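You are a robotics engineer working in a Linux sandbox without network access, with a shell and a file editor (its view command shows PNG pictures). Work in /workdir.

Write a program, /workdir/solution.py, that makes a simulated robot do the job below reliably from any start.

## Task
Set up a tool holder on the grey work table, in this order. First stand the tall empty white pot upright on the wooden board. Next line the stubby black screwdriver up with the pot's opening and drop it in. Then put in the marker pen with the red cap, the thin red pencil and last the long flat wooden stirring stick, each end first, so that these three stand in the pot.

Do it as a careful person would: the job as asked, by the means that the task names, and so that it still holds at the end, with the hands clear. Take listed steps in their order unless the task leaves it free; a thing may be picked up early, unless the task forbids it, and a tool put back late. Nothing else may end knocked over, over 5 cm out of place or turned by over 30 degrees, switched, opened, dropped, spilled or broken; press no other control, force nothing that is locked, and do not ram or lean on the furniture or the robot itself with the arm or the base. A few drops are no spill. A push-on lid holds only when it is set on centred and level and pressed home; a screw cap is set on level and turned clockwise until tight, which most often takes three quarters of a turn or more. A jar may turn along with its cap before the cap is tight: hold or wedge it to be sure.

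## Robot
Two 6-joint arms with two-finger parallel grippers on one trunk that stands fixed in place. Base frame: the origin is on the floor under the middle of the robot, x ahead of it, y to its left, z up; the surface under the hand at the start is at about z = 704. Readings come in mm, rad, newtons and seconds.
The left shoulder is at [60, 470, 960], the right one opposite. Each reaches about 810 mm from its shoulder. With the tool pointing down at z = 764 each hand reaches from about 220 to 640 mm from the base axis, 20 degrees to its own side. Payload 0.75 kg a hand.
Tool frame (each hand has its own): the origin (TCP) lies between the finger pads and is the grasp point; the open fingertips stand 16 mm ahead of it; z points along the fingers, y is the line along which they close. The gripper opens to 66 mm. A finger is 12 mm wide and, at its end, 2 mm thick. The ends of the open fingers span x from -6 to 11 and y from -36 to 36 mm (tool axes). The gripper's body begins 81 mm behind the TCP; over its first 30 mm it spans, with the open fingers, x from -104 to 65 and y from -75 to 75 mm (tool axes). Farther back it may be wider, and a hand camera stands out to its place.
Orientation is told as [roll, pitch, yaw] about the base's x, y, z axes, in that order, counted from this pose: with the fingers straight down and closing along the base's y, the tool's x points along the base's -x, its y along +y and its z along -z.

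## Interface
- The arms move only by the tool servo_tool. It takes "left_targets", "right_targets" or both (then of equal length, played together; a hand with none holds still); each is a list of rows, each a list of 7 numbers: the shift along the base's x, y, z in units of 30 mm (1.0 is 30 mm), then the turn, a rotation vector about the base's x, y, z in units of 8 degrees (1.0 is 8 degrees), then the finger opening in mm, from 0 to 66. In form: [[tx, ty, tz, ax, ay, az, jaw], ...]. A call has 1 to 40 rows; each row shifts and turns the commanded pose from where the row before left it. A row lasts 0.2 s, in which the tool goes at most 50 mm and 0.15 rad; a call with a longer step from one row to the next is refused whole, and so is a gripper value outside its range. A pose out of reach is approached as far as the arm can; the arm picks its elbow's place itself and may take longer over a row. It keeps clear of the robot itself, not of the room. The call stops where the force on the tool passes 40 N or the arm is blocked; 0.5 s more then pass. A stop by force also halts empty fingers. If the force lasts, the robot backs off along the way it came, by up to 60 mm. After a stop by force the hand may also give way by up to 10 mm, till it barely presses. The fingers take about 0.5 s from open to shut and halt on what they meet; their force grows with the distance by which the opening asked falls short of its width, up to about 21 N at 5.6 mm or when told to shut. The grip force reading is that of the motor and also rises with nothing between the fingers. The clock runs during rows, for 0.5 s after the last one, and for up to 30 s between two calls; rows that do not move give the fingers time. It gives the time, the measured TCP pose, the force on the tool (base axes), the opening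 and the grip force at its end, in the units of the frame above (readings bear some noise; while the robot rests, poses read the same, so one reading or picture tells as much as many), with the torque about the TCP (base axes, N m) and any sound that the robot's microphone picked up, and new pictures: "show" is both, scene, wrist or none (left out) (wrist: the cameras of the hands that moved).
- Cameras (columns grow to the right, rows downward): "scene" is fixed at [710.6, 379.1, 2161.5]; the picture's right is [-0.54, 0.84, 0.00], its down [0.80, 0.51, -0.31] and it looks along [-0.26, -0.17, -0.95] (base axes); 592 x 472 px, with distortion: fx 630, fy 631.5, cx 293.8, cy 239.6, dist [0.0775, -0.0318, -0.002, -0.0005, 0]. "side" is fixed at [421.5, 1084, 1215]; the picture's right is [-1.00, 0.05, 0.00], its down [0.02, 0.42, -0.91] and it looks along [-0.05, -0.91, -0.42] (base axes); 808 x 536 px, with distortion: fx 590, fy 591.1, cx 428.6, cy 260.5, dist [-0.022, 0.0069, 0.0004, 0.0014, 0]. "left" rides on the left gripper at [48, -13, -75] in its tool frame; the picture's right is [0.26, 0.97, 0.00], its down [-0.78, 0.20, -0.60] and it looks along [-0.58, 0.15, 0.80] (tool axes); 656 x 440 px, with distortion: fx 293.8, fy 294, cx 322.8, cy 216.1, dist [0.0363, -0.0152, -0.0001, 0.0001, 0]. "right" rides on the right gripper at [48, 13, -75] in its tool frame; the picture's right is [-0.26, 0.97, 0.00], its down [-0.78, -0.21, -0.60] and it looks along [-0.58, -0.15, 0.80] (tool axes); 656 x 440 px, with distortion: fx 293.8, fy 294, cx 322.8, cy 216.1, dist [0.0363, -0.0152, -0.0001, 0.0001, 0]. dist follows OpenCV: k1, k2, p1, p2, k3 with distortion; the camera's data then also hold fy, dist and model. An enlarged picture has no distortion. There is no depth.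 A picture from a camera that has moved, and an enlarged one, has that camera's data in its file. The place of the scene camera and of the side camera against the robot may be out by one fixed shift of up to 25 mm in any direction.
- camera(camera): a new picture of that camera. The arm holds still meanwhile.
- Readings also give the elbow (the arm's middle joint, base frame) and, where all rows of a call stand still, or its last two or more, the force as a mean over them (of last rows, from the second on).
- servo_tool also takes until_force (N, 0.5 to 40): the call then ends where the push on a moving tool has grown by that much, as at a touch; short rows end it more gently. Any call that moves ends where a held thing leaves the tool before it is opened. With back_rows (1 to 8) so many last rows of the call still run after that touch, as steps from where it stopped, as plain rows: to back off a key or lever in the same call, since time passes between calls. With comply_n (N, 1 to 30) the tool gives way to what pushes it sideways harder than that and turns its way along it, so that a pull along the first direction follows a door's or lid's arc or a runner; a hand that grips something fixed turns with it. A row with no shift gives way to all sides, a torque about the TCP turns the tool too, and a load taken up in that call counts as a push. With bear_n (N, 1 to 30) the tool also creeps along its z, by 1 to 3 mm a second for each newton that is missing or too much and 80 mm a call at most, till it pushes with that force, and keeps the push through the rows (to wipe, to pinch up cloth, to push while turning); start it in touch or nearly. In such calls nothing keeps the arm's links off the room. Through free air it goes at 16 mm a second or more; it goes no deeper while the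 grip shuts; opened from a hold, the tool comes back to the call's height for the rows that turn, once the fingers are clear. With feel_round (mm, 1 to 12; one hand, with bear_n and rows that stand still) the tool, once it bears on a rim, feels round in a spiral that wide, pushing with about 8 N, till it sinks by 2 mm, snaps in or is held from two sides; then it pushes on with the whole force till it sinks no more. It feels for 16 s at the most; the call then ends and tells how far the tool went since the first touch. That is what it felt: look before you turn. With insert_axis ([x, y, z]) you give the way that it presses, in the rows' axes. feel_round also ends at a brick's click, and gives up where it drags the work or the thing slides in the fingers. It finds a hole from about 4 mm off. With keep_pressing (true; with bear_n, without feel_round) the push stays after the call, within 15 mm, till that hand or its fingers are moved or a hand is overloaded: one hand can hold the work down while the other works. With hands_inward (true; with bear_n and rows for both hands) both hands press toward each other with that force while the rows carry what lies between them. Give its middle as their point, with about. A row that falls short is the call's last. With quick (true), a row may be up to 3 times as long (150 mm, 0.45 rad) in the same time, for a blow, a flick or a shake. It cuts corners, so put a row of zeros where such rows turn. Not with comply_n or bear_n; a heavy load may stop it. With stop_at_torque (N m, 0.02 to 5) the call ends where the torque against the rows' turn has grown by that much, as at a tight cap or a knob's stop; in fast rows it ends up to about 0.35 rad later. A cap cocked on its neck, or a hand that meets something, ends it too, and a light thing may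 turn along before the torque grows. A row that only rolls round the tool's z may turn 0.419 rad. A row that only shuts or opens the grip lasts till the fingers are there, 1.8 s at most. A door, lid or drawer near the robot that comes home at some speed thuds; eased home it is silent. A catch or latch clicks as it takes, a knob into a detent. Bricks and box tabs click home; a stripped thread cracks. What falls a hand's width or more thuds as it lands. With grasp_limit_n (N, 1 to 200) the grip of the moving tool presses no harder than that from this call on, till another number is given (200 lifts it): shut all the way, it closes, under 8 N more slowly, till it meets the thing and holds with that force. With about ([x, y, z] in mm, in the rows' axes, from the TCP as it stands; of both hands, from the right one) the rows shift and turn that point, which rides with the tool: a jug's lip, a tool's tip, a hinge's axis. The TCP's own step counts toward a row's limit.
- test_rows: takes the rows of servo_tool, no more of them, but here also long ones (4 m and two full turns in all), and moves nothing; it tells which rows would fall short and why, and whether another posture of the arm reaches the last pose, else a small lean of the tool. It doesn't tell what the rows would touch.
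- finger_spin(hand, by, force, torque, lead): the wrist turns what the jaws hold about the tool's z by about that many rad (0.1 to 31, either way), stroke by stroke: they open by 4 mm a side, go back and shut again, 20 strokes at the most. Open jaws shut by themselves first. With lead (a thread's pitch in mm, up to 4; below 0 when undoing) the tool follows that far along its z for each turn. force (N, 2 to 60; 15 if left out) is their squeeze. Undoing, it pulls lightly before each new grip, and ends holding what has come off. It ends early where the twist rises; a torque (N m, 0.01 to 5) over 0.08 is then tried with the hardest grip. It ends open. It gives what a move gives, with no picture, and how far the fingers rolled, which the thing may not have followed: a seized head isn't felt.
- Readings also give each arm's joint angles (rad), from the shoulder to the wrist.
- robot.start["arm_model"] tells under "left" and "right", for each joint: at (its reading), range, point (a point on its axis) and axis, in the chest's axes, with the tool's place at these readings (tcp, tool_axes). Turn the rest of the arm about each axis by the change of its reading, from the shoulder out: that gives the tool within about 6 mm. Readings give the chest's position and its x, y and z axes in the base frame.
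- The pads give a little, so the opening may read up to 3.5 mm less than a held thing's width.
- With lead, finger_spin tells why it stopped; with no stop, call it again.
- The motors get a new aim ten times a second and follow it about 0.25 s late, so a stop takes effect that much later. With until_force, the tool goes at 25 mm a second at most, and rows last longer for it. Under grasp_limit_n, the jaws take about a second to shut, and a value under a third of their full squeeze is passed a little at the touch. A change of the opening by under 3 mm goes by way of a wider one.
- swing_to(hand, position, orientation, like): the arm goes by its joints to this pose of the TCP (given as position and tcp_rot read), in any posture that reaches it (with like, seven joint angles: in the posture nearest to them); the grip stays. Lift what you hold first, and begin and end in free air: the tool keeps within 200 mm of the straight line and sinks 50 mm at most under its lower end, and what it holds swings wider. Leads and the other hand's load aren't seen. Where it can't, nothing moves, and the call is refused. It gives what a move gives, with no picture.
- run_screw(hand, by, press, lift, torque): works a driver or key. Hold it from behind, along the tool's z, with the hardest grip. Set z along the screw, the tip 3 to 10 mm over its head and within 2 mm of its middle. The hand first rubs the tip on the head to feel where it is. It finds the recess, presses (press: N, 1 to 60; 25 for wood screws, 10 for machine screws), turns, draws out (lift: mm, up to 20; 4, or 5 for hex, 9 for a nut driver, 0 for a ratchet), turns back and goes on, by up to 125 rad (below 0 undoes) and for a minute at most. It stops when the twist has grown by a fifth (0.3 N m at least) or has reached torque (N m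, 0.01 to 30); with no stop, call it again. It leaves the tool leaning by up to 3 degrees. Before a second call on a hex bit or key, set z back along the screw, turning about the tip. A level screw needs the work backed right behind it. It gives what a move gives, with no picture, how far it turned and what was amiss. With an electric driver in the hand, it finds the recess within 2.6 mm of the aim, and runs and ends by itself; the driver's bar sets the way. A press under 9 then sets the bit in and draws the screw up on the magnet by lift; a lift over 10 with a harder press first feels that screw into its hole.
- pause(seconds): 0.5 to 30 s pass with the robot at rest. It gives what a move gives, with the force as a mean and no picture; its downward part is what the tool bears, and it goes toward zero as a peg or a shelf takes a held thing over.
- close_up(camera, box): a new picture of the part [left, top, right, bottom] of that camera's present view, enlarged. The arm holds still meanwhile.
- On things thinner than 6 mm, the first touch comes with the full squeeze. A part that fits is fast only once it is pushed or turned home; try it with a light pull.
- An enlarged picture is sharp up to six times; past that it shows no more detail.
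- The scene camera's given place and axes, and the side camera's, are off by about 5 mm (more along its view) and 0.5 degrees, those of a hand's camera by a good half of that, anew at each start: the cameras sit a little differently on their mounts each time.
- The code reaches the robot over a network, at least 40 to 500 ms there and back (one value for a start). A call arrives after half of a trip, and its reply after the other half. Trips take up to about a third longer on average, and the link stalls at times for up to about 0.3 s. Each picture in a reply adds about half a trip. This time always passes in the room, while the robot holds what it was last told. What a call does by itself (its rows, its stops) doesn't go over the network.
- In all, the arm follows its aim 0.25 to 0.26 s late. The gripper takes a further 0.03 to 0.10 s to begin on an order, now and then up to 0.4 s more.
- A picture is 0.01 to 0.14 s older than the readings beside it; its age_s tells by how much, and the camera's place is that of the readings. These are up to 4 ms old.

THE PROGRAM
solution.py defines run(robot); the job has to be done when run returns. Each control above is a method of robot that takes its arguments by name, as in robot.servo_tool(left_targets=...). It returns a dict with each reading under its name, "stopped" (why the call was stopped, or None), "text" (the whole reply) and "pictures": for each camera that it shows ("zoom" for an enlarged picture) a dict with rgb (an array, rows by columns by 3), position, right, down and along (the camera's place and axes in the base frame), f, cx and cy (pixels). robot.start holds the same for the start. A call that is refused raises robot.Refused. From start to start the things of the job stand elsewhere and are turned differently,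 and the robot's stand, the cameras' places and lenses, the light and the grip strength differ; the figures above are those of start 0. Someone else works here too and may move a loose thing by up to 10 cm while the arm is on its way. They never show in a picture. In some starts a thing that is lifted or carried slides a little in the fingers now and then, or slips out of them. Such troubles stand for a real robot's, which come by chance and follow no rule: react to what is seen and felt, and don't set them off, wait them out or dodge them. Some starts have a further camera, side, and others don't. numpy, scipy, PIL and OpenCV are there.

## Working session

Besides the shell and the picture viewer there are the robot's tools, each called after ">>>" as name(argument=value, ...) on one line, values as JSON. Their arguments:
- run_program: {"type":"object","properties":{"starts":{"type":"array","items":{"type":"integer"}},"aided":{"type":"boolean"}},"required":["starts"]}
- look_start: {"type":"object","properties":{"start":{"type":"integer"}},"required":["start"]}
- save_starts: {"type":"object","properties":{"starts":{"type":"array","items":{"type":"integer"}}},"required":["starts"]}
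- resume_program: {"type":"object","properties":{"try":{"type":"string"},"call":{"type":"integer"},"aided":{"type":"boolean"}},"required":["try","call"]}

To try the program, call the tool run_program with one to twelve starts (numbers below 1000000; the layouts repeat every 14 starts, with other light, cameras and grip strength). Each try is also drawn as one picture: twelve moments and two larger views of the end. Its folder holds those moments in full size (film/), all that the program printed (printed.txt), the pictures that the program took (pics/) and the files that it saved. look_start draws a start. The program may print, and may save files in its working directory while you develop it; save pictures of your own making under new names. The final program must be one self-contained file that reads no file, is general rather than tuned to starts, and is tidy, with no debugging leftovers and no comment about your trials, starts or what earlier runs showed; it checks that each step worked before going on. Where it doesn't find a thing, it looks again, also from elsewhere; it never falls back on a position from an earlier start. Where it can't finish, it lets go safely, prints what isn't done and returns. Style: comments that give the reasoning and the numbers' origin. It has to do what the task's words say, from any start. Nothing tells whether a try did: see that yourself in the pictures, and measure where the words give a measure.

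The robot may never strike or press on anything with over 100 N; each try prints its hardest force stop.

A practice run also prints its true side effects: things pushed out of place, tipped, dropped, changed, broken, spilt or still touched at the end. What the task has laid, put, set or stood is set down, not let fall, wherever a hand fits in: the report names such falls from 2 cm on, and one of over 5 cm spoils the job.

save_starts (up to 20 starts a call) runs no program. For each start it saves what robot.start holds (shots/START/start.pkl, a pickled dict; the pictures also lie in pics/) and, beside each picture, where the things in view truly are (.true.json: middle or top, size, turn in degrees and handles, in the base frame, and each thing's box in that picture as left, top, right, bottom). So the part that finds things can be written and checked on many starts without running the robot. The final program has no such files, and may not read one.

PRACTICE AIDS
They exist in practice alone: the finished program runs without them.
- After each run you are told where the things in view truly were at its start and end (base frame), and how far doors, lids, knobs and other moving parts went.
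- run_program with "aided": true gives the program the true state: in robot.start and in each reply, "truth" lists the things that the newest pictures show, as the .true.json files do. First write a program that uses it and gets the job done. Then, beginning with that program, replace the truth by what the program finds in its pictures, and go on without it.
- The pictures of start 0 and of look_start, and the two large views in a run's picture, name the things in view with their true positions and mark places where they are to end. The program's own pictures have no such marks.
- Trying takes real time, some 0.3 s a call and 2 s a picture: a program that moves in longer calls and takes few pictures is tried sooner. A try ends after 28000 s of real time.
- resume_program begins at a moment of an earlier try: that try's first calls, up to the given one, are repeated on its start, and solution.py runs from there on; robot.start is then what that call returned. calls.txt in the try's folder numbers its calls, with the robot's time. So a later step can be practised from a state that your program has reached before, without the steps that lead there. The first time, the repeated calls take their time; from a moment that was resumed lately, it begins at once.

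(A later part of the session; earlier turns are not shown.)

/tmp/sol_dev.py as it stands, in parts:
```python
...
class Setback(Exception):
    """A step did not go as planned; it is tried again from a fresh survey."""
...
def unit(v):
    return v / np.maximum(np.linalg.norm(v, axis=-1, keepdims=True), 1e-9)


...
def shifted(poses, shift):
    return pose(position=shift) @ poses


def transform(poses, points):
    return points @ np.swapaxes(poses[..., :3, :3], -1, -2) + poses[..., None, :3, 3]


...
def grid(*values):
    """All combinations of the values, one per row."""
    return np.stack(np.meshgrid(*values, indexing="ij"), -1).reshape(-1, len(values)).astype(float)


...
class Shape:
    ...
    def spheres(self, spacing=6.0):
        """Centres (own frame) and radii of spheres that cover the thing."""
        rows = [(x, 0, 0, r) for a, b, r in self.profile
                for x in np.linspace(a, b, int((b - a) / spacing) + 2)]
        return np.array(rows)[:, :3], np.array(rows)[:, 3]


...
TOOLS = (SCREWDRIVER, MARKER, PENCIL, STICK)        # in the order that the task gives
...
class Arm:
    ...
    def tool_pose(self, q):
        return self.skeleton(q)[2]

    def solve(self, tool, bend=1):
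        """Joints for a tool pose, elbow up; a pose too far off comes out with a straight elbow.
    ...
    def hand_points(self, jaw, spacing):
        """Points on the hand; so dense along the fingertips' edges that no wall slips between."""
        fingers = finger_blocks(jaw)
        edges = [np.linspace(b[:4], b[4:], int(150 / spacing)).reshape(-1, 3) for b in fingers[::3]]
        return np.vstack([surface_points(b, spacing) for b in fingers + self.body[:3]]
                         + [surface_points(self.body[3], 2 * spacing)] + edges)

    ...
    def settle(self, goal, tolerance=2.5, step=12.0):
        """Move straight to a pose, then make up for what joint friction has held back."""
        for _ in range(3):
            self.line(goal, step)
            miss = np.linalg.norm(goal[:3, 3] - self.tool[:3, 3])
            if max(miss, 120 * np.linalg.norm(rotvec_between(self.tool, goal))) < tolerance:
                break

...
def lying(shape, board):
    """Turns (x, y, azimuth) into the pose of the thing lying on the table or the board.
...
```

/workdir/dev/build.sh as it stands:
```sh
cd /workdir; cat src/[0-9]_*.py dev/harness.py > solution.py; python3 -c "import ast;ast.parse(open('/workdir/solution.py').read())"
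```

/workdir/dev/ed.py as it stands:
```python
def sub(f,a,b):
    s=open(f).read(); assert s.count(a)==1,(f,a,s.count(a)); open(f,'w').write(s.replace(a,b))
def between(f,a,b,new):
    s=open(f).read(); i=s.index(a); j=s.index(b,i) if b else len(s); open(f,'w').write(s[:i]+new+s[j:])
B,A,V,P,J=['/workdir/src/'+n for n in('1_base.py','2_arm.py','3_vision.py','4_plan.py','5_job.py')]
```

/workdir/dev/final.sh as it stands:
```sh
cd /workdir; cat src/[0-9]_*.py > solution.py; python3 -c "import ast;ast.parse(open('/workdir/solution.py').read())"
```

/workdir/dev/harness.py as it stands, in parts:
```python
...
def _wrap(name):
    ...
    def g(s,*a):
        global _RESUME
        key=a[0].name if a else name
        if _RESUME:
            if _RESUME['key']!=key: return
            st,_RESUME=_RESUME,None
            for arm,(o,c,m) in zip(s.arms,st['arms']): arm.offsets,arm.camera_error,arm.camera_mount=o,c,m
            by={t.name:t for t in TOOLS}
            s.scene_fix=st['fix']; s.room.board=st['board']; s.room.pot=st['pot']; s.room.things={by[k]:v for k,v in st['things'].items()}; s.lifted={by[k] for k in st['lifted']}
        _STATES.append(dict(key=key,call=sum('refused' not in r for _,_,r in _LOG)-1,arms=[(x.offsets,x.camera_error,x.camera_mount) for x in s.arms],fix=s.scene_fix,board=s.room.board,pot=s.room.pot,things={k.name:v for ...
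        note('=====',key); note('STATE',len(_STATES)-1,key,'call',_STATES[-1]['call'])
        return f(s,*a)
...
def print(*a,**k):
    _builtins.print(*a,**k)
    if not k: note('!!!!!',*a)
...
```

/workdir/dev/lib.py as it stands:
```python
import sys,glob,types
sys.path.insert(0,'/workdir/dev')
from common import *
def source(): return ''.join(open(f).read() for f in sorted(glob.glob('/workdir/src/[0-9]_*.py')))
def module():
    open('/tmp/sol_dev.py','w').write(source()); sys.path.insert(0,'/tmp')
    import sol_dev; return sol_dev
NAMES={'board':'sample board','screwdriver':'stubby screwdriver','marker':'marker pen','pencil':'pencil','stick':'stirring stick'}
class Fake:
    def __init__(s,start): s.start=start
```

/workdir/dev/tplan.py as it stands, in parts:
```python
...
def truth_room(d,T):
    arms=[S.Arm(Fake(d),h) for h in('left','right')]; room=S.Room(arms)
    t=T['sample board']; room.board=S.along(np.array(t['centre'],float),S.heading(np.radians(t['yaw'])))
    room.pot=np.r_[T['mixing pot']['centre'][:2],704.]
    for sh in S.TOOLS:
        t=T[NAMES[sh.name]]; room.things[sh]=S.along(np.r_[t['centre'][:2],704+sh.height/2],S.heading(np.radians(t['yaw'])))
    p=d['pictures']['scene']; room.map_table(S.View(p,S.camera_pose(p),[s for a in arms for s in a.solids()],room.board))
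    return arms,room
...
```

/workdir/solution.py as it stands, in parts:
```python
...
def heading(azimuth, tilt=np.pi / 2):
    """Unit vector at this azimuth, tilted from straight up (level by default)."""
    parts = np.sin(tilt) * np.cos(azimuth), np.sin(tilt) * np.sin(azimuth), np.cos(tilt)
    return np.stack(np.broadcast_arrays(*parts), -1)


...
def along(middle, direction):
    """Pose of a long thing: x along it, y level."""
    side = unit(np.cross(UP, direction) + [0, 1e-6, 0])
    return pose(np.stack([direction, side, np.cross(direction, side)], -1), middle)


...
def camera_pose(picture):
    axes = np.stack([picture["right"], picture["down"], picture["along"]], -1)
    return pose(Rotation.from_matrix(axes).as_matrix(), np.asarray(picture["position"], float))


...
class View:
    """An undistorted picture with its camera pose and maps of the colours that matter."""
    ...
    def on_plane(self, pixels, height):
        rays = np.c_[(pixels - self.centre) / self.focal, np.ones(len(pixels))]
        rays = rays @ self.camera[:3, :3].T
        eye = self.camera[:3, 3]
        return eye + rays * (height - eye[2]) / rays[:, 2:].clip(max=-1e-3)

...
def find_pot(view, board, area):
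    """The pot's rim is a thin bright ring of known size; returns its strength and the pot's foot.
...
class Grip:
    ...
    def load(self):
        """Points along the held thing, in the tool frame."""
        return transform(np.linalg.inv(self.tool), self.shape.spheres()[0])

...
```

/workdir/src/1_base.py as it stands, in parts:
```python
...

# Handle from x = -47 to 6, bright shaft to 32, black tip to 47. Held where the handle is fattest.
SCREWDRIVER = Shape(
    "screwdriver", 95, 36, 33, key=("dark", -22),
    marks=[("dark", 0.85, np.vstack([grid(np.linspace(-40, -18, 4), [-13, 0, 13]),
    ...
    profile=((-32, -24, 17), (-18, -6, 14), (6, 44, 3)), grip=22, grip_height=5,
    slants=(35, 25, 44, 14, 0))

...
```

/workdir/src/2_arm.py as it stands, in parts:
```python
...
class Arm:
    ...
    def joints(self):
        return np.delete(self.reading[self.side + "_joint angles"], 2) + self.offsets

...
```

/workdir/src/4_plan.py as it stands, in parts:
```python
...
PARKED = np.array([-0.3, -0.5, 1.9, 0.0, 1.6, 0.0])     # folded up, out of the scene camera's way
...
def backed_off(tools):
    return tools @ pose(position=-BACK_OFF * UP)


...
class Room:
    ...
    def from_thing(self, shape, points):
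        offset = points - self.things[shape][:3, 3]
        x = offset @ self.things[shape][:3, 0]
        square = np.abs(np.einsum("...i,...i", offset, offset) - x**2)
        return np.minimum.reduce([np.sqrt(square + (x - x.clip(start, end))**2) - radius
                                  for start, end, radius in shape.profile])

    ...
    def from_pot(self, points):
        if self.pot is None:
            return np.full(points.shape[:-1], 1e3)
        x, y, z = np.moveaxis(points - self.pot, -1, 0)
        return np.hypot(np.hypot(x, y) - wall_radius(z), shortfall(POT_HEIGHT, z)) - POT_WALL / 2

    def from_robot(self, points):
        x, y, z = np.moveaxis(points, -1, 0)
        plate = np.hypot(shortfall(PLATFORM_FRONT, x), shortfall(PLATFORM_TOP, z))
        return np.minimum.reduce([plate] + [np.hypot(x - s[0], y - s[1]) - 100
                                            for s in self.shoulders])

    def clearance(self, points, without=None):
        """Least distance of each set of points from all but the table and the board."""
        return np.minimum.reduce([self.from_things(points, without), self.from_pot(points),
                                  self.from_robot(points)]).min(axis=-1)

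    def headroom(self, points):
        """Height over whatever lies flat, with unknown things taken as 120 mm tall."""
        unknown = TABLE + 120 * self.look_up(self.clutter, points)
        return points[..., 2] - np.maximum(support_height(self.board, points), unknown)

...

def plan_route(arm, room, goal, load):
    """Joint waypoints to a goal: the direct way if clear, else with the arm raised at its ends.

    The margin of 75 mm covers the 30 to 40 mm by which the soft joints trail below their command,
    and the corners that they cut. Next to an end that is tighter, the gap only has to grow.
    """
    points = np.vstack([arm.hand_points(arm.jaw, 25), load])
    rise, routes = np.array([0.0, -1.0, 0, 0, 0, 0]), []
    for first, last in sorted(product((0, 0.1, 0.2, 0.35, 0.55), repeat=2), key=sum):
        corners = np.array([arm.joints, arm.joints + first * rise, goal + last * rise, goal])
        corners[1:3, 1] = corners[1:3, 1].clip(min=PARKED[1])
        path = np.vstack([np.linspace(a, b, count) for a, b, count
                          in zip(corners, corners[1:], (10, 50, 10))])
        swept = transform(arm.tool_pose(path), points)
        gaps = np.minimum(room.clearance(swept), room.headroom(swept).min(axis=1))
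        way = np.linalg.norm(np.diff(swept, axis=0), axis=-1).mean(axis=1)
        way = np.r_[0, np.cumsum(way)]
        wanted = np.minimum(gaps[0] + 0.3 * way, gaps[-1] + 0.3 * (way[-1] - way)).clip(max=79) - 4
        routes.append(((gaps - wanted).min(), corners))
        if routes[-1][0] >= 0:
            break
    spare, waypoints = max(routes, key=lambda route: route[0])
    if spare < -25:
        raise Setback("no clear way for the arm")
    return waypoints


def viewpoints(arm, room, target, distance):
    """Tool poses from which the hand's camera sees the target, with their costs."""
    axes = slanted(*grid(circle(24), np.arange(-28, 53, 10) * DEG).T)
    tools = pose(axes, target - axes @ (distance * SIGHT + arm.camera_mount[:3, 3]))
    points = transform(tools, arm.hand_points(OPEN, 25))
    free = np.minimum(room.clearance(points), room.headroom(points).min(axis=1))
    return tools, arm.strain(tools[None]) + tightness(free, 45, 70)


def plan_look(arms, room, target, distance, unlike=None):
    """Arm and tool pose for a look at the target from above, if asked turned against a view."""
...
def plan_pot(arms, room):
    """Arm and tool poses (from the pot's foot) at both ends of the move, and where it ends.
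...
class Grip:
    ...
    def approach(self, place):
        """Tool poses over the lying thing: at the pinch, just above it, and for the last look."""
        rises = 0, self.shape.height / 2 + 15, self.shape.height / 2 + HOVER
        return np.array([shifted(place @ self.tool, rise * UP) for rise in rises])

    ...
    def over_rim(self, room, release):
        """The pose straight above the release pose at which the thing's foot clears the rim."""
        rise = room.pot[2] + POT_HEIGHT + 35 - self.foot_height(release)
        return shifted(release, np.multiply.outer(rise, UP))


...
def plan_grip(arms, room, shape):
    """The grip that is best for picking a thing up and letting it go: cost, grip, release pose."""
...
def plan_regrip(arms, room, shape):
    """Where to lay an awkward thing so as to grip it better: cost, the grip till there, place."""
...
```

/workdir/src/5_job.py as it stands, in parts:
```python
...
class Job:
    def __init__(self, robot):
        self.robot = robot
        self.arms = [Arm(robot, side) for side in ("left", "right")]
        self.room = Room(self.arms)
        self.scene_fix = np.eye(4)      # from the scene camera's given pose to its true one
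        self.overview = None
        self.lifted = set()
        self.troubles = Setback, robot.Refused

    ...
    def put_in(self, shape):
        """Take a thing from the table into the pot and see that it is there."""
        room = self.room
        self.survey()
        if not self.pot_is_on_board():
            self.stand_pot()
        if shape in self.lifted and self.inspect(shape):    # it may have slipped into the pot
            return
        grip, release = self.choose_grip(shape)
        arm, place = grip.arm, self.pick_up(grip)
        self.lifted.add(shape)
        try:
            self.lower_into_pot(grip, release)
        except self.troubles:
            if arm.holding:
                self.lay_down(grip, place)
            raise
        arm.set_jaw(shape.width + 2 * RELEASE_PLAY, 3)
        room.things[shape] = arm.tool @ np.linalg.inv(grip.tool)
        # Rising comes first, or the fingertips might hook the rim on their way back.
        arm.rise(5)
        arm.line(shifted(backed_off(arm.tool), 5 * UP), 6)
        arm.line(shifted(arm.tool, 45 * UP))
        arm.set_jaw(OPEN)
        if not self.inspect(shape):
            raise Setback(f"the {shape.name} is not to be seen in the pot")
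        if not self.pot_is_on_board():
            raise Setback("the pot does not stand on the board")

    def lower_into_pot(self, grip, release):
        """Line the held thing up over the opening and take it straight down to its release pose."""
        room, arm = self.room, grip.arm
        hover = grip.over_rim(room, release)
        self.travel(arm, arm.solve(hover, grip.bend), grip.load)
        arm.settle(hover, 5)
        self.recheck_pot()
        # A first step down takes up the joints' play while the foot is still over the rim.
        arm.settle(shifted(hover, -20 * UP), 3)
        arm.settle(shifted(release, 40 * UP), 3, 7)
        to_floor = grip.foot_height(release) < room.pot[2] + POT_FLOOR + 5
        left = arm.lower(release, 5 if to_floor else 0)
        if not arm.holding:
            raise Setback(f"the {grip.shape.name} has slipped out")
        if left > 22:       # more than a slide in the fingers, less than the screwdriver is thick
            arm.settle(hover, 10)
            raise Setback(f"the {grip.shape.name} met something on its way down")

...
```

View /tmp/m.png

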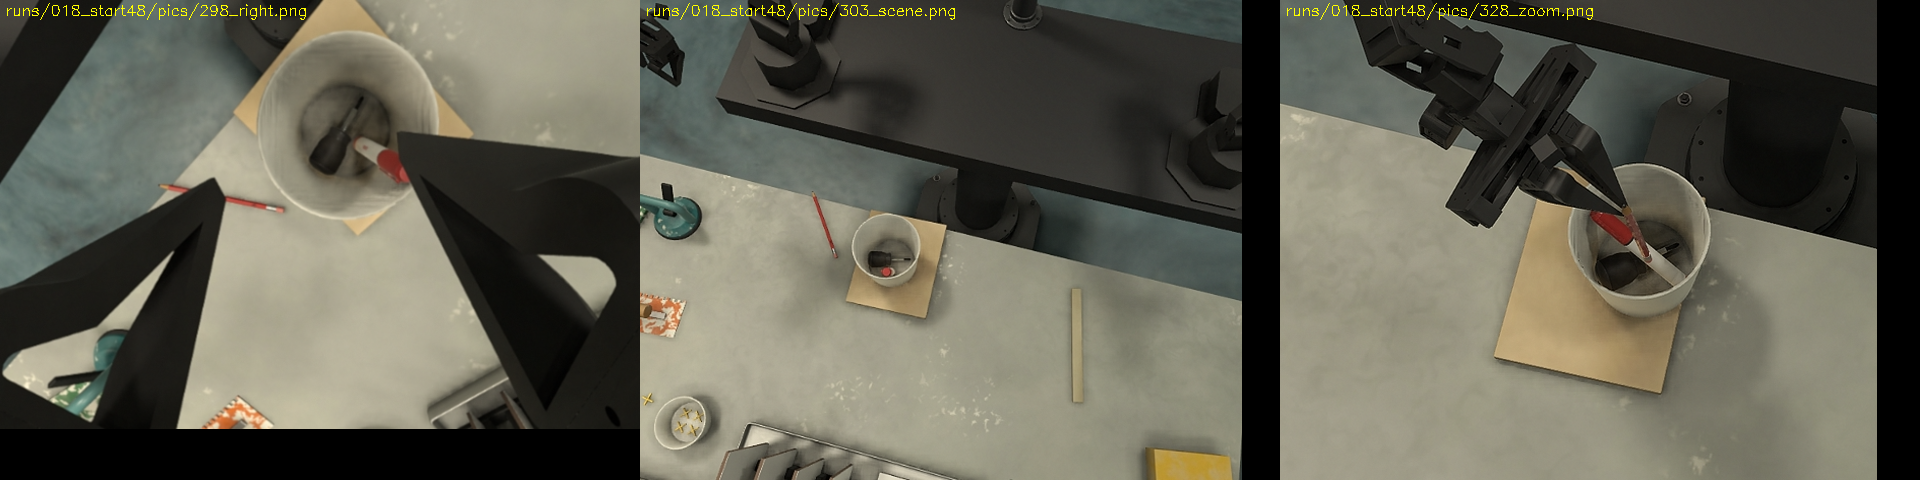

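```bash
cd /workdir; diff solution.py bak/final_017.py && echo same; grep -h "^insert" runs/01[3-8]_*/notes.txt | awk '{printf "%.0f\n",$2}' | sort -n | uniq -c | tr '\n' ';'; cat > /tmp/t.py <<'EOF'
import sys; sys.path.insert(0,'/workdir/dev')
from lib import *; import json
S=module()
j=json.load(open('runs/017_start48/pics/342_zoom.json')); j['rgb']=cv2.imread('runs/017_start48/pics/342_zoom.png')[:,:,::-1]
print(j['rgb'].shape,{k:v for k,v in j.items() if k!='rgb'})
v=S.View(j,S.camera_pose(j)); s=j['rgb'].shape[0]/480
board=S.along(np.array([407,-137,710.]),S.heading(0.03))
st,pot=S.find_pot(v,board,np.array([[350,-200],[460,-80.]])); print(st,pot)
print('foot',v.on_plane(np.array([[302*s,221*s]]),878)-pot,'top',v.on_plane(np.array([[325*s,34*s]]),1116)-pot)
EOF
python3 /tmp/t.py
```

```text
same
      2 -5;      3 -3;     22 -2;     14 -1;     10 -0;     11 0;     23 1;      9 2;      8 3;      6 4;      4 5;      3 6;      4 7;      1 10;      1 14;(476, 592, 3) {'position': [687.9, 22.6, 1811.1], 'right': [-0.2438, 0.9698, 0.0], 'down': [0.9265, 0.2329, -0.2956], 'along': [-0.2867, -0.0721, -0.9553], 'f': 1060.6, 'cx': 400.1, 'cy': 241.0, 'age_s': 0.043}
0.8553347 [ 419. -145.  716.]
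foot [[ -8.94   1.58 162.  ]] top [[-79.51  21.42 400.  ]]
```

```bash
cd /workdir; cat > /tmp/e.py <<'EOF'
import sys,re; sys.path.insert(0,'/workdir/dev')
from ed import *
between(P,"def plan_route(","def viewpoints(",'''def plan_route(arm, room, goal, load):
    """Joint waypoints to a goal: direct if clear, else raised or turned aside at either end.

    The margin of 75 mm covers the 30 to 40 mm by which the soft joints trail below their command,
    and the corners that they cut. Next to an end that is tighter, the gap only has to grow. The
    pot tips easily, so its gap is judged on its own and no other tight spot can excuse it.
    """
    points = np.vstack([arm.hand_points(arm.jaw, 25), load])
    detours = grid([0, -0.25, 0.25], [0, -0.1, -0.2, -0.35, -0.55], [0], [0], [0], [0])
    routes = []
    for pair in sorted(product(detours, repeat=2), key=lambda pair: np.abs(pair).sum()):
        corners = np.array([arm.joints, arm.joints + pair[0], goal + pair[1], goal])
        corners[1:3, 1] = corners[1:3, 1].clip(min=PARKED[1])
        path = np.vstack([np.linspace(a, b, count) for a, b, count
                          in zip(corners, corners[1:], (10, 50, 10))])
        swept = transform(arm.tool_pose(path), points)
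        gaps = np.stack([np.minimum(room.clearance(swept), room.headroom(swept).min(axis=1)),
                         room.from_holder(swept).min(axis=1)], -1)
        way = np.linalg.norm(np.diff(swept, axis=0), axis=-1).mean(axis=1)
        way = np.r_[0, np.cumsum(way)][:, None]
        wanted = np.minimum(gaps[0] + 0.3 * way, gaps[-1] + 0.3 * (way[-1] - way)).clip(max=79) - 4
        routes.append(((gaps - wanted).min(), corners))
        if routes[-1][0] >= 0:
            break
    spare, waypoints = max(routes, key=lambda route: route[0])
    if spare < -25:
        raise Setback("no clear way for the arm")
    return waypoints


''')
sub(P,'''    def from_robot(self, points):''','''    def from_holder(self, points):
        """Distance from the pot and all that stands in it."""
        contents = [self.from_thing(shape, points) for shape in filter(self.in_pot, TOOLS)]
        return np.minimum.reduce([self.from_pot(points)] + contents)

    def from_robot(self, points):''')
EOF
python3 /tmp/e.py
cat > dev/troute.py <<'EOF'
import sys; sys.path.insert(0,'/workdir/dev')
from tplan import *; import inspect
def variant(text):
    text=text[text.index('def plan_route('):text.index('def viewpoints(')]
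    text=text[:text.index('    if spare < ')]+'    return spare,waypoints,len(routes)\n'
    g=dict(vars(S)); exec(text,g); return g['plan_route']
new=variant(open('/workdir/src/4_plan.py').read()); old=variant(open('/workdir/bak/src_017/4_plan.py').read())
def put(a,q,jaw): a.reading=dict(a.reading,**{a.side+'_joint angles':np.insert(q,2,0)}); a.jaw=jaw
def potgap(a,room,route,load):
    pts=np.vstack([a.hand_points(a.jaw,25),load]); path=np.vstack([np.linspace(x,y,40) for x,y in zip(route,route[1:])])
    g=room.from_holder(S.transform(a.tool_pose(path),pts)).min(axis=1); return g[0],g.min(),g[-1]
def go(tag,a,room,q,load=S.NOTHING):
    t=time.time(); s,r,n=new(a,room,q,load); t=time.time()-t; so,ro,_=old(a,room,q,load)
    g,go_=potgap(a,room,r,load),potgap(a,room,ro,load)
    if s<-8 or go_[1]<min(go_[0],go_[2],60)-6: print('   ',tag,a.side,'new spare %.0f n %d %.1fs'%(s,n,t),'gap %.0f/%.0f/%.0f'%g,'| old spare %.0f gap %.0f'%(so,go_[1]),(r[1]-r[0])[:3],(r[2]-r[3])[:3],flush=True)
    put(a,q,a.jaw); N.append((s,t))
def look(tag,arms,room,target):
    a,tool=S.plan_look(arms,room,target,230)
    for o in arms:
        if o is not a and np.abs(o.joints-S.PARKED).max()>.15: go(tag+' park',o,room,S.PARKED)
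    go(tag,a,room,a.solve(tool))
N=[]; rnd=int(sys.argv[1]); rng=np.random.default_rng(rnd)
for s in map(int,sys.argv[2:]):
    d,T=load(s); arms,room=truth_room(d,T); print(s,flush=True)
    room.pot=S.plan_pot(arms,room)[3]
    for sh in S.TOOLS:
        for a in arms: put(a,S.PARKED,66)
        while rnd:
            p=room.pot[:2]+S.heading(rng.uniform(0,7))[:2]*rng.uniform(100,260); P=S.lying(sh,room.board)(np.array([[*p,rng.uniform(0,7)]]))[0]
            pts=S.transform(P,sh.spheres()[0])
            if room.clearance(pts,sh)>25 and pts[:,0].min()>250 and p[0]<600: room.things[sh]=P; break
        look(sh.name+' look',arms,room,room.things[sh][:3,3])
        c,g,rel=S.plan_grip(arms,room,sh)
        if c>S.AWKWARD:
            c2,g2,spot=S.plan_regrip(arms,room,sh)
            if c2+1<c:
                go(sh.name+' re-hover',g2.arm,room,g2.arm.solve(g2.approach(room.things[sh])[2],g2.bend)); del room.things[sh]; g2.arm.jaw=0
                go(sh.name+' re-carry',g2.arm,room,g2.arm.solve(g2.approach(spot)[2],g2.bend),g2.load)
                room.things[sh]=spot; put(g2.arm,S.PARKED,66); look(sh.name+' look2',arms,room,spot[:3,3]); c,g,rel=S.plan_grip(arms,room,sh)
        if g is None: print('   no grip',sh.name); break
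        a=g.arm; go(sh.name+' hover',a,room,a.solve(g.approach(room.things[sh])[2],g.bend)); del room.things[sh]; a.jaw=0
        go(sh.name+' carry',a,room,a.solve(g.over_rim(room,rel),g.bend),g.load)
        P=rel@np.linalg.inv(g.tool)
        room.things[sh]=S.along(room.pot+[0,0,20],S.unit(P[:3,0]*[1,1,0])) if sh is S.SCREWDRIVER else P
        put(a,a.solve(S.shifted(S.backed_off(rel),55*S.UP),g.bend),66)
        look(sh.name+' inspect',arms,room,room.pot+130*S.UP)
        for a in arms:
            if np.abs(a.joints-S.PARKED).max()>.15: go('park',a,room,S.PARKED)
N=np.array(N); print(len(N),'spare<0:',(N[:,0]<0).sum(),'<-25:',(N[:,0]<-25).sum(),'time %.0f'%N[:,1].sum())
EOF
nproc; time python3 dev/troute.py 0 0 1 2 3 4 5 6 7 8 9 10 11 12 13
```

```text
2
0
1
2
3
    pencil hover right new spare -7 n 225 1.8s gap 122/10/16 | old spare -7 gap 10 [-0.25 -0.1   0.  ] [ 0.   -0.35  0.  ]
    pencil carry right new spare -3 n 225 1.8s gap 16/15/48 | old spare -6 gap 10 [-0.25 -0.1   0.  ] [-0.25 -0.55  0.  ]
4
5
6
7
8
9
10
11
12
13
315 spare<0: 6 <-25: 0 time 32
real	2m32.835s
user	2m26.772s
sys	0m4.687s
```

```bash
cd /workdir; (OMP_NUM_THREADS=1 timeout 550 python3 dev/troute.py 1 0 1 2 3 4 5 6 7 8 9 10 11 12 13 > /tmp/r1.txt 2>&1 &  sleep 2; OMP_NUM_THREADS=1 timeout 550 python3 dev/troute.py 2 0 1 2 3 4 5 6 7 8 9 10 11 12 13 > /tmp/r2.txt 2>&1; wait); cat /tmp/r1.txt /tmp/r2.txt | grep -v "^[0-9]*$"
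```

```text
   no grip screwdriver
   no grip screwdriver
   no grip screwdriver
    marker carry left new spare 2 n 28 0.2s gap 43/43/59 | old spare -19 gap 35 [-0.25 -0.1   0.  ] [ 0.  -0.1  0. ]
    pencil carry left new spare 2 n 137 1.1s gap 82/56/56 | old spare -76 gap -1 [-0.25 -0.1   0.  ] [ 0.   -0.55  0.  ]
    stick carry left new spare -10 n 225 2.0s gap 32/32/46 | old spare -16 gap 32 [-0.25 -0.1   0.  ] [-0.25 -0.35  0.  ]
   no grip pencil
    marker hover left new spare 3 n 77 0.6s gap 77/22/22 | old spare -12 gap 15 [ 0.  -0.1  0. ] [ 0.25 -0.35  0.  ]
   no grip stick
   no grip marker
    screwdriver hover right new spare 1 n 69 0.5s gap 119/54/54 | old spare 4 gap 44 [ 0.25 -0.35  0.  ] [0. 0. 0.]
    screwdriver carry right new spare 0 n 144 0.9s gap 54/54/57 | old spare 2 gap 41 [ 0.25 -0.55  0.  ] [ 0.  -0.1  0. ]
    pencil carry left new spare -17 n 225 1.8s gap 69/52/52 | old spare -27 gap 46 [ 0.25 -0.35  0.  ] [ 0.  -0.2  0. ]
   no grip screwdriver
218 spare<0: 5 <-25: 0 time 33
    pencil hover right new spare -2 n 225 1.9s gap 71/71/75 | old spare 4 gap 50 [0. 0. 0.] [-0.25 -0.35  0.  ]
   no grip screwdriver
   no grip screwdriver
    screwdriver carry left new spare 4 n 44 0.3s gap 37/37/57 | old spare 3 gap -0 [ 0.  -0.1  0. ] [ 0.25 -0.2   0.  ]
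    marker hover left new spare 4 n 9 0.1s gap 80/47/47 | old spare -24 gap 39 [-0.25  0.    0.  ] [0. 0. 0.]
   no grip screwdriver
   no grip screwdriver
    marker carry left new spare -19 n 225 1.8s gap 69/56/59 | old spare -21 gap 58 [-0.25 -0.2   0.  ] [-0.25 -0.55  0.  ]
    screwdriver re-carry left new spare -21 n 225 1.6s gap 68/54/90 | old spare -29 gap 45 [-0.25  0.    0.  ] [-0.25 -0.55  0.  ]
   no grip marker
   no grip screwdriver
    pencil carry right new spare 4 n 43 0.4s gap 48/48/54 | old spare 4 gap 18 [ 0.  -0.1  0. ] [-0.25 -0.2   0.  ]
    marker hover right new spare -9 n 225 1.6s gap 60/55/55 | old spare 0 gap 47 [ 0.  -0.1  0. ] [ 0.25 -0.55  0.  ]
218 spare<0: 6 <-25: 0 time 31
```

```bash
cd /workdir; cat > dev/tnear.py <<'EOF'
import sys; sys.path.insert(0,'/workdir/dev')
from tplan import *
rng=np.random.default_rng(5); names=sys.argv[1].split(','); 
if len(sys.argv)>2: exec(sys.argv[2])
for sh in [t for t in S.TOOLS if t.name in names]:
  out=[]
  for s in range(14):
    d,T=load(s); arms,room=truth_room(d,T); room.pot=room.board[:3,3]+[0,0,6]
    for t in S.TOOLS[:S.TOOLS.index(sh)]: del room.things[t]
    if sh is not S.SCREWDRIVER: room.things[S.SCREWDRIVER]=S.along(room.pot+[0,0,20],S.heading(1.0))
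    for k in range(2):
        while 1:
            p=room.pot[:2]+S.heading(rng.uniform(0,7))[:2]*rng.uniform(80,200); P=S.lying(sh,room.board)(np.array([[*p,rng.uniform(0,7)]]))[0]
            pts=S.transform(P,sh.spheres()[0])
            if room.clearance(pts,sh)>sh.width/2+3 and pts[:,0].min()>250 and p[0]<600: room.things[sh]=P; break
        c,g,rel=S.plan_grip(arms,room,sh); c2=S.plan_regrip(arms,room,sh)[0] if c>5 else np.inf
        out.append((np.linalg.norm(p-room.pot[:2]),abs(P[:2,0]@S.unit(p-room.pot[:2])),min(c,c2)))
  print(sh.name,' '.join('%.0f/%.1f:%s'%(a,b,'NONE' if np.isinf(c) else '%.0f'%c) for a,b,c in sorted(out)),flush=True)
EOF
export OMP_NUM_THREADS=1; (timeout 550 python3 dev/tnear.py screwdriver,marker > /tmp/r1.txt 2>&1 & sleep 2; timeout 550 python3 dev/tnear.py screwdriver,pencil "S.SCREWDRIVER.slants+=(-20,-40)" > /tmp/r2.txt 2>&1; wait); cat /tmp/r1.txt /tmp/r2.txt; grep -h "PLAN.*lean -\?1[0-9]" runs/01[3-8]_*/notes.txt | cut -c1-80; grep -H -B1 "!!!!!.*left the tool" runs/01[0-8]_*/notes.txt | grep -v '!!!!\|^--' | cut -c6-110
```

```text
screwdriver 80/0.1:NONE 104/0.4:NONE 104/0.7:NONE 108/0.9:NONE 118/0.1:2 118/0.7:3 120/0.9:5 124/0.9:5 124/0.7:NONE 127/0.5:1 127/0.8:NONE 128/0.5:4 134/0.8:NONE 135/0.3:5 139/0.3:4 141/0.3:2 143/0.7:5 152/0.0:1 158/0.6:NONE 169/1.0:1 174/0.3:3 177/0.4:NONE 185/1.0:4 186/0.1:2 192/0.5:3 195/0.4:5 199/0.6:1 199/0.0:1
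marker 82/0.1:6 82/0.4:NONE 82/0.4:NONE 83/0.4:8 87/0.1:2 87/0.6:NONE 97/0.3:8 103/0.6:2 103/0.4:1 109/0.4:4 119/0.8:5 120/0.7:NONE 124/0.6:5 126/0.2:2 129/0.7:2 130/0.9:NONE 139/0.2:2 141/0.9:3 142/0.7:1 144/1.0:NONE 152/0.7:3 162/0.0:NONE 163/0.8:1 168/0.9:2 177/0.6:1 179/0.4:3 186/0.3:2 195/1.0:3
screwdriver 80/0.1:NONE 104/0.4:NONE 104/0.7:8 108/0.9:NONE 118/0.1:2 118/0.7:3 120/0.9:5 124/0.9:5 124/0.7:NONE 127/0.5:1 127/0.8:NONE 128/0.5:4 134/0.8:2 135/0.3:5 139/0.3:4 141/0.3:2 143/0.7:2 152/0.0:1 158/0.6:9 169/1.0:1 174/0.3:3 177/0.4:NONE 185/1.0:4 186/0.1:2 192/0.5:3 195/0.4:4 199/0.6:1 199/0.0:1
pencil 81/0.6:NONE 82/0.1:5 82/0.4:5 83/0.4:2 87/0.1:1 87/0.6:0 88/0.7:NONE 97/0.3:3 103/0.4:3 103/0.6:4 103/0.4:0 109/0.4:NONE 119/0.8:2 120/0.8:NONE 124/0.6:4 126/0.2:NONE 129/0.7:1 130/0.9:NONE 139/0.2:3 141/0.9:1 142/0.7:1 144/1.0:NONE 161/0.6:2 163/0.8:0 168/0.9:0 179/0.4:2 181/0.9:0 195/1.0:1
010_start0/notes.txt-  #111 servo_tool r 9 t148.9 [ 381. -266.  779.] [0.44 0.79 1.48 0.25 1.48 0.33] F [
010_start0/notes.txt-  #135 swing_to r 0 t182.7 [ 454. -142.  859.] [ 0.7   0.64  1.29 -0.01  1.18  0.5 ]
011_start0/notes.txt-  #172 swing_to r 0 t221.4 [ 311. -140.  770.] [ 1.15  0.53  2.   -0.89  0.65  1.99]
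013_start21/notes.txt-  #178 swing_to l 0 t203.6 [330. -23. 784.] [ 1.26  0.79  1.47 -0.95  0.73  1.73] F
013_start22/notes.txt-  #232 swing_to r 0 t293.7 [ 490. -124.  856.] [ 0.87  0.55  1.73 -1.28  0.57 -0.28
013_start26/notes.txt-  #229 servo_tool r 7 t258.4 [ 401. -314.  760.] [0.39 0.75 1.56 0.07 1.32 0.1 ] F 
014_start22/notes.txt-  #109 servo_tool r 9 t137.3 [ 376. -456.  779.] [-0.32  0.36  2.37  1.12  0.67  0.
014_start25/notes.txt-  #312 servo_tool l 2 t415.9 [502. 500. 765.] [-0.17  0.86  1.29  0.23  1.4   0.41]
015_start29/notes.txt-  #173 swing_to r 0 t187.1 [384. -86. 847.] [ 1.08  0.47  1.87 -1.16  0.62 -1.11] F
015_start31/notes.txt-  #175 servo_tool r 4 t262.0 [ 552. -240.  750.] [0.24 0.84 1.46 0.86 0.76 1.4 ] F 
015_start32/notes.txt-  #113 swing_to r 0 t125.0 [ 329. -460.  777.] [ 0.21  0.52  2.03 -0.26  1.17 -0.28
016_start44/notes.txt-  #296 swing_to r 0 t383.9 [ 378. -158.  802.] [0.76 0.75 1.33 0.04 1.38 0.26] F [-
018_start48/notes.txt-  #116 swing_to r 0 t137.2 [ 504. -296.  918.] [ 0.56  0.67  1.13 -0.44  1.65  0.8 
```

```bash
cd /workdir; cat > /tmp/e.py <<'EOF'
import sys,re; sys.path.insert(0,'/workdir/dev')
from ed import *
sub(B,"    slants=(35, 25, 44, 14, 0))","    slants=(35, 25, 44, 14, 0, -20, -35))")
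sub(B,"Held where the handle is fattest.\n","Held where the handle is fattest.\n# It always goes in tip first; the backward slants only serve to fetch it from a tight spot.\n")
sub(J,"        self.lifted = set()\n","        self.lifted = []                # each thing once for every try to put it in\n")
sub(J,"self.lifted.add(shape)","self.lifted.append(shape)")
between(J,"        if left > 22: ","            arm.settle(hover, 10)",'''        # On top of the screwdriver it stops 12 to 33 mm short. A slide in the fingers or a poor
        # height can look like the smaller of these, so each further try is judged more leniently.
        if left > min(8 + 4 * self.lifted.count(grip.shape), 22):
''')
sub('/workdir/dev/harness.py',"s.lifted={by[k] for k in st['lifted']}","s.lifted=[by[k] for k in st['lifted']]")
EOF
python3 /tmp/e.py; sh dev/final.sh; python3 dev/lint.py; sh dev/build.sh; cp -r src bak/src_019
```

```text
unused global run
unused function run
```

>>> run_program(starts=[56,57,58,59,60,61,62,63,64,65,66,67], aided=true)

```text
start 56: the program ran to its end; ended at 657 s after 553 calls; force stops 0; side effects: marker is still touched; marker was dropped, not set down; picture: runs/019_start56/film.png
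truly, at the start (base frame, mm): mixing pot middle [526.0, 339.0, 769.0], turned 16.0 degrees; sample board middle [458.0, 29.0, 710.0], turned -172.0 degrees; stubby screwdriver middle [353.0, -187.0, 720.0], turned -175.0 degrees; marker pen middle [364.0, -133.0, 713.0], turned 176.0 degrees; pencil middle [505.0, -195.0, 708.0], turned -170.0 degrees; stirring stick middle [466.0, 543.0, 708.0], turned -21.0 degrees
truly, at the end (base frame, mm): mixing pot middle [471.0, 42.0, 781.0], turned 23.0 degrees; sample board middle [458.0, 29.0, 710.0], turned -172.0 degrees; stubby screwdriver middle [475.0, 37.0, 734.0], turned -136.0 degrees; marker pen middle [34.0, -91.0, 149.0], turned 17.0 degrees; pencil middle [505.0, -195.0, 708.0], turned -170.0 degrees; stirring stick middle [466.0, 543.0, 708.0], turned -21.0 degrees; lifter lever middle [408.0, -700.0, 766.0], turned to 48.0 degrees (shut 48.0, open 0.0); suction lifter middle [430.0, -700.0, 760.0], turned -90.0 degrees
truly, parts that move: lifter lever turns from 48 (shut) to 0 (open) degrees: 48 at the start, 48 to 48 on the way, 48 at the end
Setback while standing the pot on the board: the pot is not where it was
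Setback while putting in the screwdriver: stopped in row 9 (right hand): the held thing left the tool; the commanded pose is now the measured one
Setback while putting in the marker: stopped (right hand): the held thing left the tool; the commanded pose is now the measured one
Setback while putting in the marker: the marker is not to be seen
Setback while putting in the marker: the marker is not to be seen
Setback while putting in the marker: the marker is not to be seen
Setback while putting in the marker: the marker is not to be seen
Setback while putting in the marker: the marker is not to be seen
Setback while putting in the marker: the marker is not to be seen
Setback while putting in the marker: the marker is not to be seen
Not done: putting in the marker; putting in the pencil; putting in the stick

start 57: the program ran to its end; ended at 393 s after 324 calls; force stops 0; side effects: none; picture: runs/019_start57/film.png
truly, at the start (base frame, mm): mixing pot middle [471.0, 279.0, 769.0], turned -174.0 degrees; sample board middle [389.0, 36.0, 710.0], turned 98.0 degrees; stubby screwdriver middle [377.0, -335.0, 720.0], turned 61.0 degrees; marker pen middle [430.0, -120.0, 713.0], turned 0.0 degrees; pencil middle [512.0, -280.0, 708.0], turned -144.0 degrees; stirring stick middle [519.0, 475.0, 708.0], turned 123.0 degrees
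truly, at the end (base frame, mm): mixing pot middle [386.0, 45.0, 781.0], turned -163.0 degrees; sample board middle [389.0, 36.0, 710.0], turned 98.0 degrees; stubby screwdriver middle [385.0, 54.0, 736.0], turned -20.0 degrees; marker pen middle [421.0, 68.0, 788.0], turned -150.0 degrees; pencil middle [377.0, 42.0, 786.0], turned 154.0 degrees; stirring stick middle [357.0, -6.0, 840.0], turned -120.0 degrees; lifter lever middle [409.0, -700.0, 766.0], turned to 48.0 degrees (shut 48.0, open 0.0); suction lifter middle [430.0, -700.0, 760.0], turned -90.0 degrees
truly, parts that move: lifter lever turns from 48 (shut) to 0 (open) degrees: 48 at the start, 48 to 48 on the way, 48 at the end
Setback while standing the pot on the board: the pot is not where it was

start 58: the program ran to its end; ended at 410 s after 357 calls; force stops 0; side effects: none; picture: runs/019_start58/film.png
truly, at the start (base frame, mm): mixing pot middle [365.0, 486.0, 769.0], turned 38.0 degrees; sample board middle [381.0, 100.0, 710.0], turned 66.0 degrees; stubby screwdriver middle [510.0, -226.0, 720.0], turned -4.0 degrees; marker pen middle [402.0, -93.0, 713.0], turned -14.0 degrees; pencil middle [307.0, -186.0, 708.0], turned 24.0 degrees; stirring stick middle [393.0, 610.0, 708.0], turned 2.0 degrees
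truly, at the end (base frame, mm): mixing pot middle [380.0, 120.0, 781.0], turned 46.0 degrees; sample board middle [381.0, 100.0, 710.0], turned 66.0 degrees; stubby screwdriver middle [390.0, 120.0, 736.0], turned -107.0 degrees; marker pen middle [346.0, 112.0, 786.0], turned 21.0 degrees; pencil middle [408.0, 75.0, 805.0], turned -51.0 degrees; stirring stick middle [438.0, 117.0, 839.0], turned -1.0 degrees; lifter lever middle [358.0, -600.0, 766.0], turned to 48.0 degrees (shut 48.0, open 0.0); suction lifter middle [380.0, -600.0, 760.0], turned -90.0 degrees
truly, parts that move: lifter lever turns from 48 (shut) to 0 (open) degrees: 48 at the start, 48 to 48 on the way, 48 at the end
Setback while standing the pot on the board: the pot is not where it was

start 59: the program ran to its end; ended at 362 s after 301 calls; force stops 0; side effects: none; picture: runs/019_start59/film.png
truly, at the start (base frame, mm): mixing pot middle [403.0, 213.0, 769.0], turned -82.0 degrees; sample board middle [415.0, -41.0, 710.0], turned 17.0 degrees; stubby screwdriver middle [451.0, -349.0, 720.0], turned -22.0 degrees; marker pen middle [585.0, -186.0, 713.0], turned 77.0 degrees; pencil middle [427.0, -245.0, 708.0], turned 144.0 degrees; stirring stick middle [438.0, 470.0, 708.0], turned -101.0 degrees
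truly, at the end (base frame, mm): mixing pot middle [404.0, -33.0, 781.0], turned -78.0 degrees; sample board middle [415.0, -41.0, 710.0], turned 16.0 degrees; stubby screwdriver middle [401.0, -24.0, 736.0], turned -3.0 degrees; marker pen middle [431.0, -56.0, 787.0], turned 139.0 degrees; pencil middle [404.0, 18.0, 805.0], turned 86.0 degrees; stirring stick middle [380.0, -82.0, 839.0], turned 84.0 degrees; lifter lever middle [409.0, -650.0, 766.0], turned to 48.0 degrees (shut 48.0, open 0.0); suction lifter middle [430.0, -650.0, 760.0], turned -90.0 degrees
truly, parts that move: lifter lever turns from 48 (shut) to 0 (open) degrees: 48 at the start, 48 to 48 on the way, 48 at the end

start 60: the program ran to its end; ended at 436 s after 345 calls; force stops 0; side effects: none; picture: runs/019_start60/film.png
truly, at the start (base frame, mm): mixing pot middle [333.0, 179.0, 769.0], turned -178.0 degrees; sample board middle [381.0, -52.0, 710.0], turned 147.0 degrees; stubby screwdriver middle [312.0, -480.0, 720.0], turned -143.0 degrees; marker pen middle [509.0, -245.0, 713.0], turned 21.0 degrees; pencil middle [476.0, -419.0, 708.0], turned -69.0 degrees; stirring stick middle [439.0, 316.0, 708.0], turned -164.0 degrees
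truly, at the end (base frame, mm): mixing pot middle [376.0, -52.0, 781.0], turned -176.0 degrees; sample board middle [381.0, -52.0, 710.0], turned 147.0 degrees; stubby screwdriver middle [370.0, -54.0, 736.0], turned -27.0 degrees; marker pen middle [406.0, -32.0, 786.0], turned -154.0 degrees; pencil middle [380.0, -100.0, 804.0], turned 102.0 degrees; stirring stick middle [341.0, -96.0, 840.0], turned -120.0 degrees
truly, parts that move: lifter lever turns from 48 (shut) to 0 (open) degrees: 48 at the start, 48 to 48 on the way, 48 at the end
Setback while putting in the marker: stopped (right hand): the held thing left the tool; the commanded pose is now the measured one

start 61: the program ran to its end; ended at 373 s after 315 calls; force stops 0; side effects: none; picture: runs/019_start61/film.png
truly, at the start (base frame, mm): mixing pot middle [431.0, 372.0, 769.0], turned 57.0 degrees; sample board middle [465.0, 92.0, 710.0], turned -28.0 degrees; stubby screwdriver middle [465.0, -342.0, 720.0], turned -4.0 degrees; marker pen middle [380.0, -97.0, 713.0], turned 156.0 degrees; pencil middle [446.0, -285.0, 708.0], turned 175.0 degrees; stirring stick middle [397.0, 521.0, 708.0], turned 6.0 degrees
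truly, at the end (base frame, mm): mixing pot middle [475.0, 89.0, 781.0], turned 54.0 degrees; sample board middle [465.0, 92.0, 710.0], turned -28.0 degrees; stubby screwdriver middle [474.0, 87.0, 734.0], turned 163.0 degrees; marker pen middle [464.0, 48.0, 788.0], turned -119.0 degrees; pencil middle [460.0, 105.0, 789.0], turned 69.0 degrees; stirring stick middle [490.0, 144.0, 839.0], turned 74.0 degrees; lifter lever middle [408.0, -700.0, 766.0], turned to 48.0 degrees (shut 48.0, open 0.0); suction lifter middle [430.0, -700.0, 760.0], turned -90.0 degrees
truly, parts that move: lifter lever turns from 48 (shut) to 0 (open) degrees: 48 at the start, 48 to 48 on the way, 48 at the end

start 62: the program ran to its end; ended at 530 s after 419 calls; force stops 0; side effects: none; picture: runs/019_start62/film.png
truly, at the start (base frame, mm): mixing pot middle [486.0, 91.0, 769.0], turned 78.0 degrees; sample board middle [407.0, -137.0, 710.0], turned 2.0 degrees; stubby screwdriver middle [476.0, -505.0, 720.0], turned -134.0 degrees; marker pen middle [555.0, -293.0, 713.0], turned 162.0 degrees; pencil middle [361.0, -325.0, 708.0], turned -144.0 degrees; stirring stick middle [482.0, 283.0, 708.0], turned 10.0 degrees
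truly, at the end (base frame, mm): mixing pot middle [405.0, -129.0, 781.0], turned 84.0 degrees; sample board middle [407.0, -137.0, 710.0], turned 2.0 degrees; stubby screwdriver middle [399.0, -131.0, 737.0], turned -28.0 degrees; marker pen middle [405.0, -119.0, 771.0], turned 158.0 degrees; pencil middle [387.0, -133.0, 787.0], turned 78.0 degrees; stirring stick middle [441.0, -135.0, 818.0], turned -166.0 degrees; lifter lever middle [408.0, -650.0, 766.0], turned to 48.0 degrees (shut 48.0, open 0.0); suction lifter middle [430.0, -650.0, 760.0], turned -90.0 degrees
truly, parts that move: lifter lever turns from 48 (shut) to 0 (open) degrees: 48 at the start, 48 to 48 on the way, 48 at the end
Setback while putting in the marker: the fingers missed the marker

start 63: the program ran to its end; ended at 348 s after 314 calls; force stops 0; side effects: none; picture: runs/019_start63/film.png
truly, at the start (base frame, mm): mixing pot middle [418.0, 339.0, 769.0], turned 97.0 degrees; sample board middle [345.0, 134.0, 710.0], turned 170.0 degrees; stubby screwdriver middle [305.0, -129.0, 720.0], turned -103.0 degrees; marker pen middle [389.0, -24.0, 713.0], turned 171.0 degrees; pencil middle [474.0, -193.0, 708.0], turned -103.0 degrees; stirring stick middle [359.0, 495.0, 708.0], turned -11.0 degrees
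truly, at the end (base frame, mm): mixing pot middle [347.0, 132.0, 781.0], turned 100.0 degrees; sample board middle [345.0, 134.0, 710.0], turned 170.0 degrees; stubby screwdriver middle [351.0, 127.0, 734.0], turned 168.0 degrees; marker pen middle [319.0, 104.0, 787.0], turned -134.0 degrees; pencil middle [323.0, 175.0, 804.0], turned 121.0 degrees; stirring stick middle [374.0, 183.0, 838.0], turned 62.0 degrees; lifter lever middle [359.0, -600.0, 766.0], turned to 48.0 degrees (shut 48.0, open 0.0); suction lifter middle [380.0, -600.0, 760.0], turned -90.0 degrees
truly, parts that move: lifter lever turns from 48 (shut) to 0 (open) degrees: 48 at the start, 48 to 48 on the way, 48 at the end

start 64: the program ran to its end; ended at 375 s after 310 calls; force stops 0; side effects: none; picture: runs/019_start64/film.png
truly, at the start (base frame, mm): mixing pot middle [427.0, 238.0, 769.0], turned 2.0 degrees; sample board middle [550.0, 37.0, 710.0], turned -12.0 degrees; stubby screwdriver middle [390.0, -435.0, 720.0], turned 63.0 degrees; marker pen middle [458.0, -258.0, 713.0], turned 177.0 degrees; pencil middle [463.0, -198.0, 708.0], turned 5.0 degrees; stirring stick middle [550.0, 337.0, 708.0], turned -1.0 degrees
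truly, at the end (base frame, mm): mixing pot middle [552.0, 45.0, 781.0], turned 2.0 degrees; sample board middle [550.0, 37.0, 710.0], turned -12.0 degrees; stubby screwdriver middle [547.0, 52.0, 736.0], turned -119.0 degrees; marker pen middle [507.0, 32.0, 788.0], turned -165.0 degrees; pencil middle [557.0, -4.0, 804.0], turned 102.0 degrees; stirring stick middle [539.0, 337.0, 708.0], turned -1.0 degrees; lifter lever middle [459.0, -700.0, 766.0], turned to 48.0 degrees (shut 48.0, open 0.0); suction lifter middle [480.0, -700.0, 760.0], turned -90.0 degrees
truly, parts that move: lifter lever turns from 48 (shut) to 0 (open) degrees: 48 at the start, 48 to 48 on the way, 48 at the end
Setback while putting in the stick: stopped (left hand): the held thing left the tool; the commanded pose is now the measured one

start 65: the program ran to its end; ended at 454 s after 358 calls; force stops 0; side effects: none; picture: runs/019_start65/film.png
truly, at the start (base frame, mm): mixing pot middle [460.0, 213.0, 769.0], turned -131.0 degrees; sample board middle [442.0, -13.0, 710.0], turned 4.0 degrees; stubby screwdriver middle [335.0, -377.0, 720.0], turned -41.0 degrees; marker pen middle [554.0, -194.0, 713.0], turned -61.0 degrees; pencil middle [365.0, -202.0, 708.0], turned -49.0 degrees; stirring stick middle [411.0, 364.0, 708.0], turned -8.0 degrees
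truly, at the end (base frame, mm): mixing pot middle [452.0, -6.0, 781.0], turned -128.0 degrees; sample board middle [442.0, -13.0, 710.0], turned 4.0 degrees; stubby screwdriver middle [463.0, -10.0, 734.0], turned -129.0 degrees; marker pen middle [441.0, 34.0, 787.0], turned 92.0 degrees; pencil middle [478.0, -49.0, 804.0], turned 118.0 degrees; stirring stick middle [412.0, 26.0, 830.0], turned 110.0 degrees
Setback while putting in the screwdriver: the screwdriver is not where it was

start 66: the program ran to its end; ended at 423 s after 314 calls; force stops 0; side effects: none; picture: runs/019_start66/film.png
truly, at the start (base frame, mm): mixing pot middle [378.0, 102.0, 769.0], turned 111.0 degrees; sample board middle [388.0, -146.0, 710.0], turned -76.0 degrees; stubby screwdriver middle [491.0, -536.0, 720.0], turned 80.0 degrees; marker pen middle [418.0, -383.0, 713.0], turned 1.0 degrees; pencil middle [384.0, -516.0, 708.0], turned -43.0 degrees; stirring stick middle [473.0, 360.0, 708.0], turned 116.0 degrees
truly, at the end (base frame, mm): mixing pot middle [374.0, -150.0, 781.0], turned 116.0 degrees; sample board middle [388.0, -146.0, 710.0], turned -76.0 degrees; stubby screwdriver middle [375.0, -142.0, 736.0], turned -28.0 degrees; marker pen middle [393.0, -181.0, 786.0], turned 128.0 degrees; pencil middle [393.0, -149.0, 787.0], turned 116.0 degrees; stirring stick middle [377.0, -197.0, 826.0], turned 133.0 degrees; lifter lever middle [359.0, -650.0, 766.0], turned to 48.0 degrees (shut 48.0, open 0.0); suction lifter middle [380.0, -650.0, 760.0], turned -90.0 degrees
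truly, parts that move: lifter lever turns from 48 (shut) to 0 (open) degrees: 48 at the start, 48 to 48 on the way, 48 at the end
Setback while putting in the stick: the stick is not where it was

start 67: the program ran to its end; ended at 494 s after 350 calls; force stops 0; side effects: none; picture: runs/019_start67/film.png
truly, at the start (base frame, mm): mixing pot middle [386.0, 234.0, 769.0], turned -111.0 degrees; sample board middle [384.0, -40.0, 710.0], turned -22.0 degrees; stubby screwdriver middle [485.0, -446.0, 720.0], turned 116.0 degrees; marker pen middle [315.0, -263.0, 713.0], turned 98.0 degrees; pencil middle [522.0, -279.0, 708.0], turned 76.0 degrees; stirring stick middle [453.0, 461.0, 708.0], turned 38.0 degrees
truly, at the end (base frame, mm): mixing pot middle [386.0, -58.0, 781.0], turned -117.0 degrees; sample board middle [384.0, -40.0, 710.0], turned -22.0 degrees; stubby screwdriver middle [390.0, -60.0, 736.0], turned 122.0 degrees; marker pen middle [395.0, -20.0, 787.0], turned -107.0 degrees; pencil middle [338.0, -46.0, 803.0], turned -24.0 degrees; stirring stick middle [361.0, -109.0, 839.0], turned -104.0 degrees; lifter lever middle [358.0, -600.0, 766.0], turned to 48.0 degrees (shut 48.0, open 0.0); suction lifter middle [380.0, -600.0, 760.0], turned -90.0 degrees
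truly, parts that move: lifter lever turns from 48 (shut) to 0 (open) degrees: 48 at the start, 48 to 48 on the way, 48 at the end
Setback while standing the pot on the board: the pot is not where it was
```

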